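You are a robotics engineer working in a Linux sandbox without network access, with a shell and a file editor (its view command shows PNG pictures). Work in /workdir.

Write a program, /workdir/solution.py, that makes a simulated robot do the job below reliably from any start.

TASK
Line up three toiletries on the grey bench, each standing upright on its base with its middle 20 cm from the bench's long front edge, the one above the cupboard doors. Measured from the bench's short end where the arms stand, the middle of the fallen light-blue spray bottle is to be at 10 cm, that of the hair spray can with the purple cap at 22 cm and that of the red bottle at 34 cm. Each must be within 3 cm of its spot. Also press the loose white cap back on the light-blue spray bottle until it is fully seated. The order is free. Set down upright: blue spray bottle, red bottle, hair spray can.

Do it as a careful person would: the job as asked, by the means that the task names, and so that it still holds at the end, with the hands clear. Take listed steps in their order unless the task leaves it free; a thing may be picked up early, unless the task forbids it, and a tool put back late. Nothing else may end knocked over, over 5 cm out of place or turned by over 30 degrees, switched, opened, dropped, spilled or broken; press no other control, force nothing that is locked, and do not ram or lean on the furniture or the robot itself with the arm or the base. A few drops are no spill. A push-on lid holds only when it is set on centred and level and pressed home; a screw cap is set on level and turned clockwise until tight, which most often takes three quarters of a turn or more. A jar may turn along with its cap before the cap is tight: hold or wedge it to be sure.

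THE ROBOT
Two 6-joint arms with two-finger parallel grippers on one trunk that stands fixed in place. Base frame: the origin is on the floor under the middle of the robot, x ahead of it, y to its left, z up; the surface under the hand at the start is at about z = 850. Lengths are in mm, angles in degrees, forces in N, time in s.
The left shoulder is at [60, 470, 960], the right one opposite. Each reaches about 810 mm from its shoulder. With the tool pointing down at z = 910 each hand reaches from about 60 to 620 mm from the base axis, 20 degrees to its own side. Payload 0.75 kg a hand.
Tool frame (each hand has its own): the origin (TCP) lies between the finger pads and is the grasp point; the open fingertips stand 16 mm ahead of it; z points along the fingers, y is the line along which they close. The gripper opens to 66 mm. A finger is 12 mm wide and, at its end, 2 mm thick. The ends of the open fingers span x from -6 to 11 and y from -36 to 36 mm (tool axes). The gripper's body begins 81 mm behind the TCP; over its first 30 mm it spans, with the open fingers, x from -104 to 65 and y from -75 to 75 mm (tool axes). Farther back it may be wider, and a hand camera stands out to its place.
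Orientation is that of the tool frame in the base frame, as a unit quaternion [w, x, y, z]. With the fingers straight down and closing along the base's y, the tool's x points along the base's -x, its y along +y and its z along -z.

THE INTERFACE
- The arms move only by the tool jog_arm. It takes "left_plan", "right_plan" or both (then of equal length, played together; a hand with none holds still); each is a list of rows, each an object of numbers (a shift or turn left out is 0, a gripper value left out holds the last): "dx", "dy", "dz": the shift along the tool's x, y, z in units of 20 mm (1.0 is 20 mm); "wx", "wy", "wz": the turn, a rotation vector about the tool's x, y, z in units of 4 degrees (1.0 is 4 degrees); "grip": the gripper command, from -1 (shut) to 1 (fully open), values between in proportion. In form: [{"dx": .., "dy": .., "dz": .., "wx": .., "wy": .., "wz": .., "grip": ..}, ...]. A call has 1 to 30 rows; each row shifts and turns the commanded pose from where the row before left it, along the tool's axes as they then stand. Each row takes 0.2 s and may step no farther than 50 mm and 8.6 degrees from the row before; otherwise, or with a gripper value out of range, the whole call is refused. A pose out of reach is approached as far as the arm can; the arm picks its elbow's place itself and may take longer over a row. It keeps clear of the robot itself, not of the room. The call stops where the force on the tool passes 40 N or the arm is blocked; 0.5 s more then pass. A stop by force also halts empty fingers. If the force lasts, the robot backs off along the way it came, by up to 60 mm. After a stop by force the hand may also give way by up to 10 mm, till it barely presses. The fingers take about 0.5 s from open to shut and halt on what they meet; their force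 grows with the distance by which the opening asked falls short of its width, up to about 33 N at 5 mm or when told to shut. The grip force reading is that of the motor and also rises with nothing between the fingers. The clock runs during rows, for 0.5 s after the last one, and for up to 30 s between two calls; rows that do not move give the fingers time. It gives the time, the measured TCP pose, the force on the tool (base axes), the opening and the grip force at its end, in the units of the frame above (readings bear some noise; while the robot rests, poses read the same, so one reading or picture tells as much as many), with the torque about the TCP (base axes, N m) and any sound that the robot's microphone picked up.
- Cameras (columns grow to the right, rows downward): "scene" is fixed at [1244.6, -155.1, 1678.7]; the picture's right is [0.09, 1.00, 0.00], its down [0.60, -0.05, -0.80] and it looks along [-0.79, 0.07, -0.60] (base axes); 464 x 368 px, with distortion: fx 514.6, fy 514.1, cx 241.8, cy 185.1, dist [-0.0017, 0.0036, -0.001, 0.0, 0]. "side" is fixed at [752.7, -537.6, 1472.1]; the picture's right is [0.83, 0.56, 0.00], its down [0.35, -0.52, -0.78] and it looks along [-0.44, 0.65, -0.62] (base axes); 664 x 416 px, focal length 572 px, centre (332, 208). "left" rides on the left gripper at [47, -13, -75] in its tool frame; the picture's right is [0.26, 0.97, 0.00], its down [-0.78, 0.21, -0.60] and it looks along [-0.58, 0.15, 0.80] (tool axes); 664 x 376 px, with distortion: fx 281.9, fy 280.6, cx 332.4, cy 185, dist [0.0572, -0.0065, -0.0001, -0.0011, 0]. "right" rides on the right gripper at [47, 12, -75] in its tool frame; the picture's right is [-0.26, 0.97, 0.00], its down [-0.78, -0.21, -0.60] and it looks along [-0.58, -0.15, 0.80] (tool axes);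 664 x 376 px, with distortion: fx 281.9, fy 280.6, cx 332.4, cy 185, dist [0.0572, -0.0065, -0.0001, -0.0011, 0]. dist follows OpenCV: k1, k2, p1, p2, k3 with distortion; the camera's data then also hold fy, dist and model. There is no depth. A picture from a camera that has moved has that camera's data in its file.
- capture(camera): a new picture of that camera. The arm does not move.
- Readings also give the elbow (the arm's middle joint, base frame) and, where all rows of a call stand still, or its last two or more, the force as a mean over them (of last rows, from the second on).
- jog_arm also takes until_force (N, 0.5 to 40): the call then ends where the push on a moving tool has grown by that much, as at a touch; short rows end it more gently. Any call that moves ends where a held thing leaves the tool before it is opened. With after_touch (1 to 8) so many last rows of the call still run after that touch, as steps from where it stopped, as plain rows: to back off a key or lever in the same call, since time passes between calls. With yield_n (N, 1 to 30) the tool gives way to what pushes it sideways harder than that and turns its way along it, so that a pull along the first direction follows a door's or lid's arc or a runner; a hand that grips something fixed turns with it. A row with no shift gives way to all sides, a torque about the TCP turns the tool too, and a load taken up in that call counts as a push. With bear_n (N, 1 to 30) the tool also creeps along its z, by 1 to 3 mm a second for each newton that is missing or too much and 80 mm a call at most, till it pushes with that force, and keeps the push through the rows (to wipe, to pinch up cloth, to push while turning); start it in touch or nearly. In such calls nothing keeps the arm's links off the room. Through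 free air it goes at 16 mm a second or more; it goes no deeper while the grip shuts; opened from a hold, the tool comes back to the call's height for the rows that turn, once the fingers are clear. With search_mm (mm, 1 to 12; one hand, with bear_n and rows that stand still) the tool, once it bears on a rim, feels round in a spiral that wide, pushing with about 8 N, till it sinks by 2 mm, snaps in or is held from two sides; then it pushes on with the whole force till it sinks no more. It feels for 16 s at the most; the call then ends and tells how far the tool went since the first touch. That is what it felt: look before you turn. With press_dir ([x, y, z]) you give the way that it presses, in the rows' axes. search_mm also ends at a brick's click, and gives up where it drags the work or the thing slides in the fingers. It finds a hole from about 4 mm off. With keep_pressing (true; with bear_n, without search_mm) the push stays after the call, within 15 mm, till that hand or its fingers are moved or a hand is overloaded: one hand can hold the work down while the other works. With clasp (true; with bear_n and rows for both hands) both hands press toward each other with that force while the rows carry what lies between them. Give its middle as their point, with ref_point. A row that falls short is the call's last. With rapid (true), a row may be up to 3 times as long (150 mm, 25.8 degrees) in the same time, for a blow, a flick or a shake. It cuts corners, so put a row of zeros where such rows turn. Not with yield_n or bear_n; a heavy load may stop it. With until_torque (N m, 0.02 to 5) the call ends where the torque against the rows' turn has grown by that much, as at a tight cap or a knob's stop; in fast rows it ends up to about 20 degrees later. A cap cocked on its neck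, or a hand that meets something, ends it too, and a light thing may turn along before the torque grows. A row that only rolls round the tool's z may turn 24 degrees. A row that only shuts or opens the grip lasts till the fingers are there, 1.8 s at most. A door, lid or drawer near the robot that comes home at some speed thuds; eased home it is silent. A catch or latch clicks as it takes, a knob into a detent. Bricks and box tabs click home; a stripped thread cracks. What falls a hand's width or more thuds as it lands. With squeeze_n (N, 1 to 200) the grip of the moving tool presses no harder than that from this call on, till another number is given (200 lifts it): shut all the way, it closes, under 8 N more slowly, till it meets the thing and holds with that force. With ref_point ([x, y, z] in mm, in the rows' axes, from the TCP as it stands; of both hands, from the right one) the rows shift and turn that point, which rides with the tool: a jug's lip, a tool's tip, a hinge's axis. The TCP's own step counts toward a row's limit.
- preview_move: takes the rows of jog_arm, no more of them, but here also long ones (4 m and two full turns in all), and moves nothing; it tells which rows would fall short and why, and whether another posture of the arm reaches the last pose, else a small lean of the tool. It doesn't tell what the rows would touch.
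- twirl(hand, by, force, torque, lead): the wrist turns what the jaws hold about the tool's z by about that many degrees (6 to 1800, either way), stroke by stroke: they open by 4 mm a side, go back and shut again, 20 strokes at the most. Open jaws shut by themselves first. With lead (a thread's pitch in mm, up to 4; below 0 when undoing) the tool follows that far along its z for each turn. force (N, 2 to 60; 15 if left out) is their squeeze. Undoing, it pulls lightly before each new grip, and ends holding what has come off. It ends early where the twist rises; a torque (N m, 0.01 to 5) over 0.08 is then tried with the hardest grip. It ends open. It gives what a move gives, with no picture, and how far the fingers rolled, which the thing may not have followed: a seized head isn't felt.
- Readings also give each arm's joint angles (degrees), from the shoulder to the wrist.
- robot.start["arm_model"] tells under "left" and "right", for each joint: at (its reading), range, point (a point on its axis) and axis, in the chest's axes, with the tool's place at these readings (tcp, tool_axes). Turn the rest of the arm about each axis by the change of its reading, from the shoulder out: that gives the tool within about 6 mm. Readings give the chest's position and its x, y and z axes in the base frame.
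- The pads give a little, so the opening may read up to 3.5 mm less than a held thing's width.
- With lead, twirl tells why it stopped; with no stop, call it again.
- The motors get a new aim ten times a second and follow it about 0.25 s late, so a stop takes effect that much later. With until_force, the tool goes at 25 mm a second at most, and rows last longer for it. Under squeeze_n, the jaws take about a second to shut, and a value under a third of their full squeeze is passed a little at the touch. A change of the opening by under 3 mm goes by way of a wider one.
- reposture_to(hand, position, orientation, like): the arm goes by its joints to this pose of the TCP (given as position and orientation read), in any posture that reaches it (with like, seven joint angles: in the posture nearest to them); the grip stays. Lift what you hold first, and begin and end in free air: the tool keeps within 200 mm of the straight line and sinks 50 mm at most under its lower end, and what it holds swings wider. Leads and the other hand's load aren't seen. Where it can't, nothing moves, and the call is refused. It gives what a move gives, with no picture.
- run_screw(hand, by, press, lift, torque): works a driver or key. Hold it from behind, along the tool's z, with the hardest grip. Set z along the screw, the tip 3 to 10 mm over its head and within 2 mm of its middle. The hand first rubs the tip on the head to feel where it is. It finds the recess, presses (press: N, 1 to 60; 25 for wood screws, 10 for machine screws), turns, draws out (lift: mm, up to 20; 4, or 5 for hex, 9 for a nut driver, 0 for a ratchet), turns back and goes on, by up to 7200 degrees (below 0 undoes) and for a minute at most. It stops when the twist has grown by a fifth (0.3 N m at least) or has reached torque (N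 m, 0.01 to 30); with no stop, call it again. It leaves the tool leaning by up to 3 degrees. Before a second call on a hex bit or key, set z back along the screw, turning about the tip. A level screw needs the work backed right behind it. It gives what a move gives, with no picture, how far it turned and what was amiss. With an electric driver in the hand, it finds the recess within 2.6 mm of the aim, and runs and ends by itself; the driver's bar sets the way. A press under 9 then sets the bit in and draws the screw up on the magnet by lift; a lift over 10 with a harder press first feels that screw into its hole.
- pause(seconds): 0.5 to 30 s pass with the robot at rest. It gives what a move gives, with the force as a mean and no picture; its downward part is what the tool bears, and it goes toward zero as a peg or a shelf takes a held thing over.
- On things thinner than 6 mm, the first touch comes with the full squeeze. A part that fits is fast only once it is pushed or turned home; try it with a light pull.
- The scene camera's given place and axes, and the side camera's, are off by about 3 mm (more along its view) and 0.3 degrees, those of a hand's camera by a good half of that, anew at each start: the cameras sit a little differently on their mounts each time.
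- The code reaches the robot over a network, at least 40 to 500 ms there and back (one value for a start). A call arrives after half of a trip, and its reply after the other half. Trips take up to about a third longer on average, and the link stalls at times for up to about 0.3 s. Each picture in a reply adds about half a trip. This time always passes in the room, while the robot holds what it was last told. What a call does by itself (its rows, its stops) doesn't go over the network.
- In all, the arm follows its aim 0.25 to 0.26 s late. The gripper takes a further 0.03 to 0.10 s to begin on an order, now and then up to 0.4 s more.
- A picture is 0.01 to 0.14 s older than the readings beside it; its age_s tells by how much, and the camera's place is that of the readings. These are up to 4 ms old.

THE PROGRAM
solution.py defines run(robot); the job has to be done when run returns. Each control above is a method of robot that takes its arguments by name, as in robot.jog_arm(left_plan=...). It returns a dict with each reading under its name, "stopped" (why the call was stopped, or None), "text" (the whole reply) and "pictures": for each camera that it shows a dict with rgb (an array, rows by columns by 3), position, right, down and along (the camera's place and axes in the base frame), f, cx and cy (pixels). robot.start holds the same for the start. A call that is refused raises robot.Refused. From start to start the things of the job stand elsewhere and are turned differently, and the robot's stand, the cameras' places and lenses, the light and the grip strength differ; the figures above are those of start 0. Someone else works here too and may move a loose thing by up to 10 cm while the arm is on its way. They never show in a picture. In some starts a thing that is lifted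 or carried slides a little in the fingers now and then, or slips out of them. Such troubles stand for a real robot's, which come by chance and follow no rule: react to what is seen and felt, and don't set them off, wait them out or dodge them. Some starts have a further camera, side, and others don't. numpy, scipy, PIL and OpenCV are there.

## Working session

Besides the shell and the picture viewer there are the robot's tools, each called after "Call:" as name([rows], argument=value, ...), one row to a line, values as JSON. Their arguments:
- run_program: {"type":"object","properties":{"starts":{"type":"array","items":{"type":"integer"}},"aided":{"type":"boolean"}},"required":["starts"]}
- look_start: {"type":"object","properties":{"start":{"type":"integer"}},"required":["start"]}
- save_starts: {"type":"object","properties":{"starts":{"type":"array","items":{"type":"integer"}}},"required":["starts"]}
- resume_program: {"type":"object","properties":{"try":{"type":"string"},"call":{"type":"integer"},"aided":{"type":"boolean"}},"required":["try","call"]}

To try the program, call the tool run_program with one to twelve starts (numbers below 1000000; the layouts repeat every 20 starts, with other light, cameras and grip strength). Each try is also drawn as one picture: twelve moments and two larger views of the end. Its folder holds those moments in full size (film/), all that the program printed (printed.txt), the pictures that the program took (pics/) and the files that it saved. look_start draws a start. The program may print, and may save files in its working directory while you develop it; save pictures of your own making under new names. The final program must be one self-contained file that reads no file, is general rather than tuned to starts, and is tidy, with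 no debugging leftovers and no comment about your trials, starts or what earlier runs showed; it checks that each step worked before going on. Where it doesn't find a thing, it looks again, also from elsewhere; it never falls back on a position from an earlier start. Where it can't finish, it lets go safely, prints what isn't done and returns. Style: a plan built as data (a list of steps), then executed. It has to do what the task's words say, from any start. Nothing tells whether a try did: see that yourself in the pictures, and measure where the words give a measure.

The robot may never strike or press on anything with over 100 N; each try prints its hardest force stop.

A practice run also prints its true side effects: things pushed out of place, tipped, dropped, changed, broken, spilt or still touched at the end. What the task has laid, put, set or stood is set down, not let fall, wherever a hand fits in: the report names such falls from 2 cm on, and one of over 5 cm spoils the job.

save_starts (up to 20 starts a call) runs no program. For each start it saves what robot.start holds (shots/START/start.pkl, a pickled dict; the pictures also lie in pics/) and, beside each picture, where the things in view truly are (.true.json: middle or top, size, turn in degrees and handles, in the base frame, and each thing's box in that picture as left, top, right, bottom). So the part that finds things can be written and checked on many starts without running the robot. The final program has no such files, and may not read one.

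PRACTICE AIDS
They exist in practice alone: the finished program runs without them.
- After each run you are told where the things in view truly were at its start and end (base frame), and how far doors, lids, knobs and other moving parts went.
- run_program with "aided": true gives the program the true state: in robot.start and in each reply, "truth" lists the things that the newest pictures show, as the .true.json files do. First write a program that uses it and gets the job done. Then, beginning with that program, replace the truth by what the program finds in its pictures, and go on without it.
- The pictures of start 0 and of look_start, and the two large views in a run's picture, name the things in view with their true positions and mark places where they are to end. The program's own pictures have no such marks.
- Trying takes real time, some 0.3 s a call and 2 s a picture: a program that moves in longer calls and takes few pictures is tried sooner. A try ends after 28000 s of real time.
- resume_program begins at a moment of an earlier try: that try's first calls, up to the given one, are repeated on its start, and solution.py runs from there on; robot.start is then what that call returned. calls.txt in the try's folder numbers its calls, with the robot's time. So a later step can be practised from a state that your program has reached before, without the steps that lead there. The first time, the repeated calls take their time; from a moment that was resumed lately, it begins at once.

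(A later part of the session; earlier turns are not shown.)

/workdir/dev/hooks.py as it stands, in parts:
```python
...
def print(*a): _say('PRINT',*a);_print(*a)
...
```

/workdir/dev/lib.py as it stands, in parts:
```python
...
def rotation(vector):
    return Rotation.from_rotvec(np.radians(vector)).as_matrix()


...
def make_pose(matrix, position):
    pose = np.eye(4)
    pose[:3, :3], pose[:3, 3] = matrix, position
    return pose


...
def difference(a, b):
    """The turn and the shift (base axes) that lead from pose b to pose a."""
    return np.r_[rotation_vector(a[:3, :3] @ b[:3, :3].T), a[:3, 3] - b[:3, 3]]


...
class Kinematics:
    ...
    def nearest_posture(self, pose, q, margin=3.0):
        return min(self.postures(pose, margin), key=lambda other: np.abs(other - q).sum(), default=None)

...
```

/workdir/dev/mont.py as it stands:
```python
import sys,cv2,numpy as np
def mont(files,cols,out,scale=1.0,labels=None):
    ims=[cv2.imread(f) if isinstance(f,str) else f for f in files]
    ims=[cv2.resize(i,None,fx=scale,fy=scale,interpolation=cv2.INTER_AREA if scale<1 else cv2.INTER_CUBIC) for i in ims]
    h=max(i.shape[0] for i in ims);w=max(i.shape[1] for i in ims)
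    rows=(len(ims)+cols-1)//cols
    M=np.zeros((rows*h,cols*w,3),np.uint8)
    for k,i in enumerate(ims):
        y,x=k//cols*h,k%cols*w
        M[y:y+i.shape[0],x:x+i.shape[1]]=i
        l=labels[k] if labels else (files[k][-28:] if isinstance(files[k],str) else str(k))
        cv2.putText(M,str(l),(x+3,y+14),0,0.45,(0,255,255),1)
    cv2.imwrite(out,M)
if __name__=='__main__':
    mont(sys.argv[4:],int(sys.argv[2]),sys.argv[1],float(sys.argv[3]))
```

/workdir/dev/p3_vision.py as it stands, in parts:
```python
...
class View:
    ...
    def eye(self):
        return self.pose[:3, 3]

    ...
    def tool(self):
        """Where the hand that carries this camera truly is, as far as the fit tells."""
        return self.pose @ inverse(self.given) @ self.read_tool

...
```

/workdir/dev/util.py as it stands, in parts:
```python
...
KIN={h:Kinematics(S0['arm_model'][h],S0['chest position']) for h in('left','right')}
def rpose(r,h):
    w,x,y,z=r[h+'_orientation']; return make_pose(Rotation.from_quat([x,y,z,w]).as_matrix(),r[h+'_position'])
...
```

View /workdir/runs/004_start0/film.png

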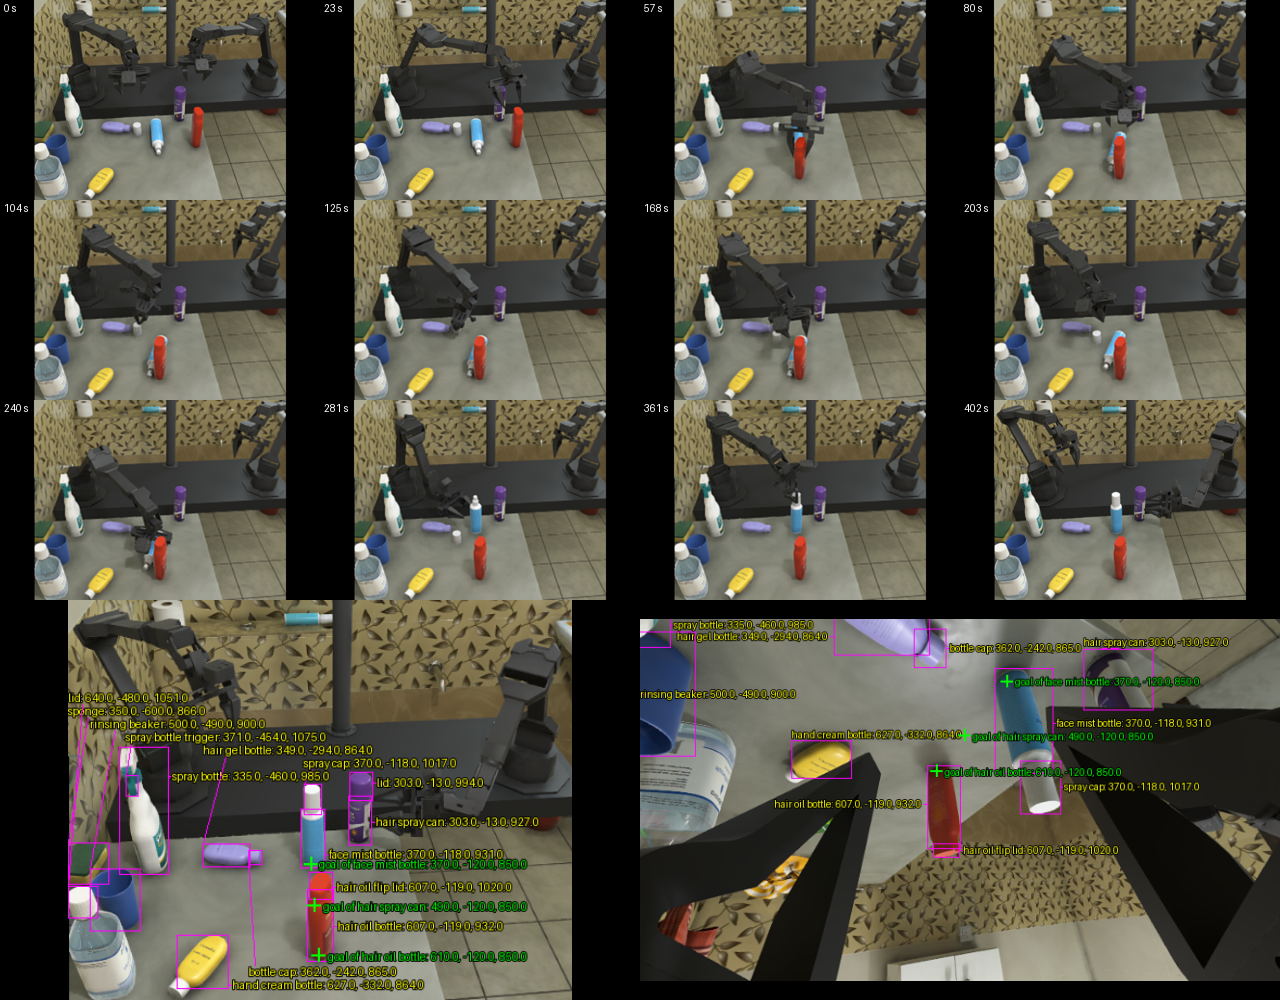

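```bash
cd /workdir && sed -n 127,150p runs/004_start0/log.txt | grep -v "stops so far: 1, the hardest at 40 N$" | cut -c1-230; cat > dev/t_joint.py <<'E'
from util import *
D=pickle.load(open(sys.argv[1]+'/rec.pkl','rb'));h=sys.argv[2];a,b=map(int,sys.argv[3:5])
K=KIN[h];C=rpose(D['start'],h);qp=np.array(D['start'][h+'_joint angles'])[K.MOVING];np.set_printoptions(precision=2)
for n,(name,kw,r) in enumerate(D['log'],1):
    if h+'_plan' not in kw: continue
    for row in kw[h+'_plan']:
        C=C@make_pose(rotation([4*row.get(k,0) for k in('wx','wy','wz')]),[20*row.get(k,0) for k in('dx','dy','dz')])
    if r['stopped'] or 'bear_n' in kw: C=rpose(r,h)
    q=np.array(r[h+'_joint angles'])[K.MOVING];qc=K.nearest_posture(C,q,0)
    fk=difference(K.tool(q),rpose(r,h))
    if a<=n<=b and qc is not None: print(n,'lead',qc-q,'moved',(q-qp).round(1),'*' if r['stopped'] or 'bear_n' in kw else '')
    qp=q
print(fk)
E
cd dev; python3 t_joint.py ../runs/004_start0 right 1 72
```

```text
    slide right calls 116 - 119 0.0s miss [ 0.2 -0.4 -0.2  0.4 -0.2 -8.9] lead [ 1.9 -2.4  0.3  0.8  2.1 30.9] q 
  sight_held call 119 0.1s  | spray [-3.4 -0.7  1.4] ax[ 54. -19.   0.]/[ 54. -18.   1.] t90 err [ 1.  -0.5  0.  -1.7 -1.1  2.5] inhand [84.9 -0.8  2.5] ax [-57.3   0.1   0.6]
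  transfer right cost 14.0 pitch -0 h 82
> set_down ('spray', array([ 369.1, -121.4,  850. ]), None) call 120
  call 121 jog_arm {} pos [ 458.1 -176.  1027.7] F [-9.3 -6.1 -3.2] open 0.0 24.2 stops so far: 1, the hardest at 40 N / stopped in row 9 (right hand): the held thing left the tool; the commanded pose is now the measured one
    travel right calls 121 - 121 0.8s miss [ -7.8  90.8 -38.7  90.3 -53.8  65.2] lead [0. 0. 0. 0. 0. 0.] q [33. 18. 73.  8. 76. 52.]
PRINT Setback: the right arm was stopped: stopped in row 9 (right hand): the held thing left the tool; the commanded pose is now the measured one
> recover call 121
    slide right calls 126 - 127 0.0s miss [-0.1  0.1  0.1 -0.4 -0.1 -2.8] lead [ 1.7 -2.5 -0.4 -0.4 -0.4 24.8] q 
    travel right calls 128 - 128 0.0s miss [-0.5  0.5 -0.1  2.7  2.6  5.1] lead [ 0.5 -0.5  0.1 -2.7 -2.6  4.9] q [ 45. -33. 112.  -2.  75.   3.]
  find_things call 132 4.2s  | spray [-0.4  1.1  0.9] ax[ 53. -21.   0.]/[ 53. -21.   0.] t90 | can [-0.2  1.4  0. ] | red [-0.3  0.8 -0.6] yaw1 | cap [0.1 1.  0.1]  
    errs {'right': array([-0.5, -0.3,  0.5,  0.7, -1.2,  2.6]), 'left': array([-1. ,  1.8, -0.2, -2. ,  1.4, -1. ])} bench (array([268.6,  78.4]), 0.1)
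> pick ('spray', array([ 369.1, -121.4,  850. ]), None) call 132
    travel right calls 133 - 133 0.7s miss [-0.3  0.1  0.5 -3.3 -0.5 -1.7] lead [ 0.3 -0.1 -0.5  3.3  0.5  6.6] q [36. 45. 44.  0. 92. 58.]
  check_undisturbed call 133 0.1s  | spray [-0.4  1.1  0.9] ax[ 53. -21.   0.]/[ 53. -21.   0.] t90 | can [-0.2  1.4  0. ] | red [-0.3  0.8 -0.6] yaw1 | cap [0.1 1.  0.1]  
  sight call 135 0.5s  | spray [-0.6  0.1  1.1] ax[ 53. -23.   0.]/[ 53. -21.   0.] t90 err [-1.4  0.4 -1.3  2.9 -0.8  1.5] 
1 lead [ 1.24 -0.44 -0.12 -0.6   0.18  1.  ] moved [  2.4 -42.8  32.9  -0.5 -18.3 -39.2] 
7 lead [-0.17  1.1  -1.61  0.36  0.11 -0.33] moved [ 19.2  67.1 -56.4 -30.   -9.7  52.2] 
11 lead [-0.31  0.35  0.02  0.21 -0.56 -0.19] moved [-1.2  2.7 -0.3  0.  -4.6 -0.7] 
12 lead [-0.26 -0.31  0.2   0.34 -0.18 -0.25] moved [-0.2  0.   1.4 -0.2 -1.   0.2] 
13 lead [-0.22 -1.07  0.39  0.17  0.06  0.09] moved [ 0.   0.   0.   0.3  0.2 -0.4] 
14 lead [-0.14 -1.91  0.75  0.03 -0.19  0.33] moved [ 0.   0.   0.  -0.1  0.3  0.2] 
16 lead [-0.35  0.23  0.13  0.14 -0.98  0.15] moved [-2.3  3.4 -3.2  1.1 -3.1 -1.8] 
17 lead [-0.18  0.23 -0.35  0.11 -0.11  0.01] moved [-0.3  2.3 -0.5  0.  -1.5  0. ] 
18 lead [-0.01  0.18 -0.57  0.1   0.49 -0.21] moved [ 0.   0.1 -0.3  0.   0.3  0. ] 
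19 lead [ 0.13  0.14 -0.37 -0.08  0.25 -0.04] moved [ 0.   0.  -0.4  0.2  0.8 -0.4] 
21 lead [-0.19  0.27 -0.31  0.29 -0.37 -0.28] moved [-0.1  0.1 -0.2  0.1 -0.9 -0.2] 
22 lead [-0.14  0.39 -0.15  0.11 -0.2  -0.21] moved [-0.4  0.  -0.1  0.6 -0.8 -0.5] 
23 lead [-0.07  0.56 -0.21 -0.1   0.22  0.1 ] moved [ 0.   0.   0.   0.   0.  -0.1] 
24 lead [-0.07  0.46 -0.21 -0.    0.22 -0.  ] moved [ 0.   0.1  0.  -0.1  0.   0.1] 
25 lead [-0.07 -0.05 -0.7   0.02  0.2  -0.05] moved [ 0.   0.1 -4.5  1.7  4.8 -3. ] 
26 lead [-0.11 -0.53 -0.74  0.09  0.04 -0.05] moved [ 0.   0.  -0.5  0.   0.2 -0.1] 
28 lead [ 0.09  0.15 -0.79 -0.6   0.51  0.31] moved [-16.4  14.4 -30.2  -4.1  23.    8.3] 
33 lead [ 0.02 -0.2   0.3  -0.15 -0.03  0.12] moved [-0.6 -3.2 11.7  0.2 -7.4  0.1] *
34 lead [ 0.03 -0.1   0.12 -0.01  0.01  0.05] moved [ 0.1 -0.7  3.  -1.3 -2.9  1.7] *
35 lead [ 0.03 -0.1   0.12  0.19  0.01  0.05] moved [ 0.   0.   0.  -0.2  0.   0. ] 
36 lead [ 0.03 -0.1   0.12  0.29  0.01  0.05] moved [ 0.   0.   0.  -0.1  0.   0. ] 
37 lead [ 0.03 -0.1   0.12  0.29  0.01  0.05] moved [0. 0. 0. 0. 0. 0.] 
38 lead [ 0.27 -1.77 -1.47 -0.54  1.   -0.3 ] moved [ 2.  -2.4  3.3  0.4  2.2  1. ] 
39 lead [ 0.17 -1.93 -1.27 -0.81 -0.01  0.07] moved [ 0.4 -1.5 -0.4 -0.8  0.8  0.1] 
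40 lead [ 0.36 -0.84  1.21 -0.44 -1.2  -0.23] moved [ -3.9 -81.9  74.1  37.6   0.9 -66.4] 
45 lead [-0.15  0.11 -0.54 -0.44  0.16 -0.1 ] moved [  6.2  73.9 -57.3  -8.5  17.5  54.4] 
48 lead [-0.15  0.01 -0.24 -0.44 -0.04 -0.2 ] moved [ 0.   0.1 -0.3  0.   0.2  0.1] 
49 lead [ 0.08  0.02 -0.44 -0.49  0.06 -0.41] moved [  0.1   1.5 -10.1   0.    8.7  -0.1] 
50 lead [-0.47 -0.41 -0.04 -0.31 -0.3  -0.5 ] moved [ -1.7 -75.9  70.9   3.8 -27.6 -43.5] 
55 lead [ 0.07  0.53 -0.95 -0.64  0.5   0.34] moved [  1.   63.5 -41.7  -6.7  21.4 150.5] 
59 lead [-0.13  0.24  0.25 -0.82 -0.29  0.05] moved [ 0.1  0.1  3.9 -0.8 -4.3  1.6] 
60 lead [-0.29  0.06 -0.18 -0.61 -0.08 -0.47] moved [ 0.   0.   1.5 -0.4 -1.   0. ] 
61 lead [-0.33 -0.16 -0.6  -0.6   0.14 -0.29] moved [-0.1  0.   0.   0.1  0.  -0.6] 
62 lead [-0.42 -0.32 -0.62 -0.5   0.07 -0.08] moved [ 0.   0.  -0.5  0.   0.4  0. ] 
64 lead [-0.45  0.02 -0.2  -0.56 -0.11 -0.12] moved [-1.   0.   7.9 -0.1 -8.8  0.6] 
65 lead [-0.23  0.48 -0.35 -0.64  0.24 -0.25] moved [-0.2  0.1  0.3  0.  -0.4 -0.1] 
66 lead [-0.09  0.7  -0.45 -0.68  0.49 -0.24] moved [ 0.   0.2  0.   0.   0.1 -0.2] 
67 lead [-0.02  0.45 -0.54 -0.53  0.48 -0.14] moved [ 0.1  0.5  0.  -0.2  0.2  0. ] 
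69 lead [-0.11  0.38 -1.05 -0.39  0.85 -0.06] moved [ 0.2  0.  -0.1  0.   0.4  0. ] 
70 lead [-0.12  0.16 -0.79 -0.34  0.4   0.03] moved [ 0.   0.1 -0.8  0.   0.8  0. ] 
71 lead [-0.12  0.16 -0.69 -0.54  0.3   0.03] moved [ 0.   0.  -0.1  0.2  0.1  0. ] 
72 lead [-0.12 -2.   -0.67 -0.48  0.3  -0.25] moved [ 0.   0.  -2.5  0.   4.6 -0.4] 
[0.03 0.07 0.07 0.5  0.59 0.3 ]
```

```bash
cd /workdir/dev && cat > t.py <<'E'
from util import *
D=pickle.load(open('../runs/004_start0/rec.pkl','rb'));h='right';K=KIN[h]
print(D['log'][224][2]['text'][-420:]);print([k for k in D['log'][224][2] if not k.startswith(('left','right_'))]);print(D['log'][228][2]['text'][-300:])
C=rpose(D['start'],h);np.set_printoptions(precision=2)
for n,(name,kw,r) in enumerate(D['log'],1):
    if h+'_plan' not in kw: continue
    for row in kw[h+'_plan']:
        C=C@make_pose(rotation([4*row.get(k,0) for k in('wx','wy','wz')]),[20*row.get(k,0) for k in('dx','dy','dz')])
    if r['stopped'] or 'bear_n' in kw: C=rpose(r,h)
    q=np.array(r[h+'_joint angles'])[K.MOVING];qc=K.nearest_posture(C,q,0);qr=K.nearest_posture(rpose(r,h),q,0)
    J=np.array([difference(K.tool(q+0.01*e),K.tool(q))/0.01 for e in np.eye(6)])
    tau=J[:,:3]@r[h+'_moment']+np.degrees(J[:,3:])@r[h+'_force']/1000
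    if qc is not None and qr is not None and (n<27 and n>10 or 120<n<134 or n>220): print(n,'lead',qc-qr,'tau',tau,'*' if r['stopped'] or 'bear_n' in kw else '')
E
python3 t.py
```

```text
ce: [8.59, 6.67, 18.06]
right_moment: [-0.53, 0.42, 0.13]
right_opening: 31.4
right_grip_force: 32.9
right_joint angles: [42.4, 12.1, 0.0, 83.2, 15.5, 71.5, -49.2]
right_elbow: [149.9, -388.1, 1241.1]
right joints allow a turn about the tool's z of: [220.0, -120.0]
chest position: [-0.2, 0.1, 960.0]
chest axes: [[1.0, 0.0, 0.0002], [0.0, 1.0, 0.0], [-0.0002, 0.0, 1.0]]
heard: snap
stops so far: 1, the hardest at 40 N
['stopped', 'text', 'clock', "right joints allow a turn about the tool's z of", 'chest position', 'chest axes', 'heard', 'stops so far', 'truth', 'pictures']
can: row 1 (row 1: the arm can't take that pose from this posture; short by 0.0 mm and 4.0 degrees)
right joints allow a turn about the tool's z of: [220.0, -120.0]
chest position: [-0.0, 0.1, 960.0]
chest axes: [[1.0, 0.0, 0.0], [0.0, 1.0, 0.0], [0.0, 0.0, 1.0]]
stops so far: 1, the hardest at 40 N
11 lead [-0.32  0.6  -0.3   0.36 -0.39 -0.3 ] tau [-0.53 -0.78  1.68  0.22  2.17  0.1 ] 
12 lead [-0.27 -0.16 -0.11  0.49  0.04 -0.37] tau [ 1.56 -2.82 -4.23 -0.51 -2.32 -0.03] 
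13 lead [-0.2  -1.02  0.3   0.25  0.07  0.09] tau [ 1.36  1.1   0.39  0.4  -0.52 -0.01] 
14 lead [-0.13 -1.73  0.44  0.09 -0.03  0.17] tau [ 0.75  0.79 -1.77 -0.05 -2.19  0.01] 
16 lead [-0.28  0.35 -0.    0.04 -0.95  0.18] tau [-2.36  2.    6.54  0.43  5.34  0.01] 
17 lead [-0.11  0.42 -0.57  0.03 -0.02 -0.05] tau [-2.51  2.46  7.02  0.6   5.11  0.01] 
18 lead [ 0.03  0.38 -0.77  0.05  0.53 -0.28] tau [-0.91  0.85  3.21  0.3   2.36  0.  ] 
19 lead [ 0.16  0.34 -0.56 -0.09  0.24 -0.03] tau [-1.87  1.73  4.86  0.29  3.5  -0.02] 
21 lead [-0.19  0.46 -0.49  0.32 -0.39 -0.45] tau [-0.95  0.71  3.39  0.16  3.05 -0.07] 
22 lead [-0.13  0.64 -0.55  0.12  0.03 -0.25] tau [-0.13 -1.24  1.05 -0.02  1.73 -0.03] 
23 lead [-0.05  0.73 -0.55 -0.13  0.33  0.  ] tau [-0.92 -1.75 -0.12 -0.21  0.73  0.03] 
24 lead [-0.02  0.76 -0.68 -0.01  0.49 -0.07] tau [ 0.22 -3.1  -1.88 -0.11 -0.26  0.09] 
25 lead [-0.06  0.24 -1.14  0.03  0.5  -0.13] tau [-2.18  3.53  7.46  0.54  5.48 -0.01] 
26 lead [-0.14 -0.37 -0.93  0.23  0.08 -0.15] tau [-2.24  4.81  7.4   0.73  4.97  0.08] 
121 lead [0. 0. 0. 0. 0. 0.] tau [ 0.34  1.2   3.68 -0.19  2.68 -0.  ] *
122 lead [0. 0. 0. 0. 0. 0.] tau [-0.28 -3.09 -2.87  0.03 -0.55  0.  ] *
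123 lead [-0.05  0.04 -0.12  0.09  0.17 -0.05] tau [ 0.31  0.48  1.07 -0.08  0.62 -0.02] 
124 lead [-0.06  0.03 -0.09  0.09  0.15 -0.06] tau [ 0.19  0.46  1.13 -0.09  0.66 -0.02] 
125 lead [-0.01  0.06 -0.14 -0.01  0.24  0.01] tau [-0.1   0.05  0.46 -0.15  0.31 -0.03] 
126 lead [-0.   -2.42 -0.87 -0.    0.41  0.31] tau [ 0.08  4.6   3.41 -0.29  0.23  0.01] 
127 lead [-0.01 -2.21 -1.01 -0.01  0.17  0.4 ] tau [ 0.16  3.12  1.03  0.06 -0.37  0.01] 
128 lead [-0.02 -1.   -0.13  0.06  0.36 -0.12] tau [-0.21 -0.62 -4.92 -0.13 -3.    0.07] 
133 lead [-0.23  0.75 -2.66  0.2   1.6   0.3 ] tau [ 0.07 -3.46 -3.78  0.08 -1.91 -0.04] 
221 lead [ 0.08 -0.55  0.21 -0.   -0.09  0.35] tau [-0.33 -1.6  -1.61  0.13 -0.17 -0.01] 
223 lead [0. 0. 0. 0. 0. 0.] tau [-0.33 -4.31 -4.84  0.41 -1.31  0.03] *
225 lead [0. 0. 0. 0. 0. 0.] tau [-0.86 -7.58 -8.67  0.77 -2.57  0.02] *
227 lead [0. 0. 0. 0. 0. 0.] tau [ -0.97 -12.37 -12.23   1.42  -2.89   0.09] *
229 lead [-0.03  0.1  -0.15  0.11  0.17 -0.03] tau [ 0.52  1.14  2.56 -0.29  1.06 -0.07] 
230 lead [-0.03  0.03  0.02  0.23 -0.04  0.06] tau [-0.23 -0.02 -0.34  0.01 -0.09 -0.  ] 
231 lead [-0.01 -0.73 -7.24 -0.37  6.19  1.89] tau [ 0.31  3.84  2.94 -0.32 -0.    0.  ] 
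232 lead [ 0.21  0.02 -8.18 -0.38  6.31  2.28] tau [ 0.08  4.09  3.14 -0.39  0.09  0.01] 
233 lead [ 0.41  0.2  -7.77 -0.44  5.9   2.51] tau [ 0.47  3.97  3.93 -0.32  0.75 -0.01] 
234 lead [ 0.93  1.42 -5.98 -0.48  4.66  0.97] tau [-0.61 -0.56 -4.66 -0.42 -2.21  0.01] 
```

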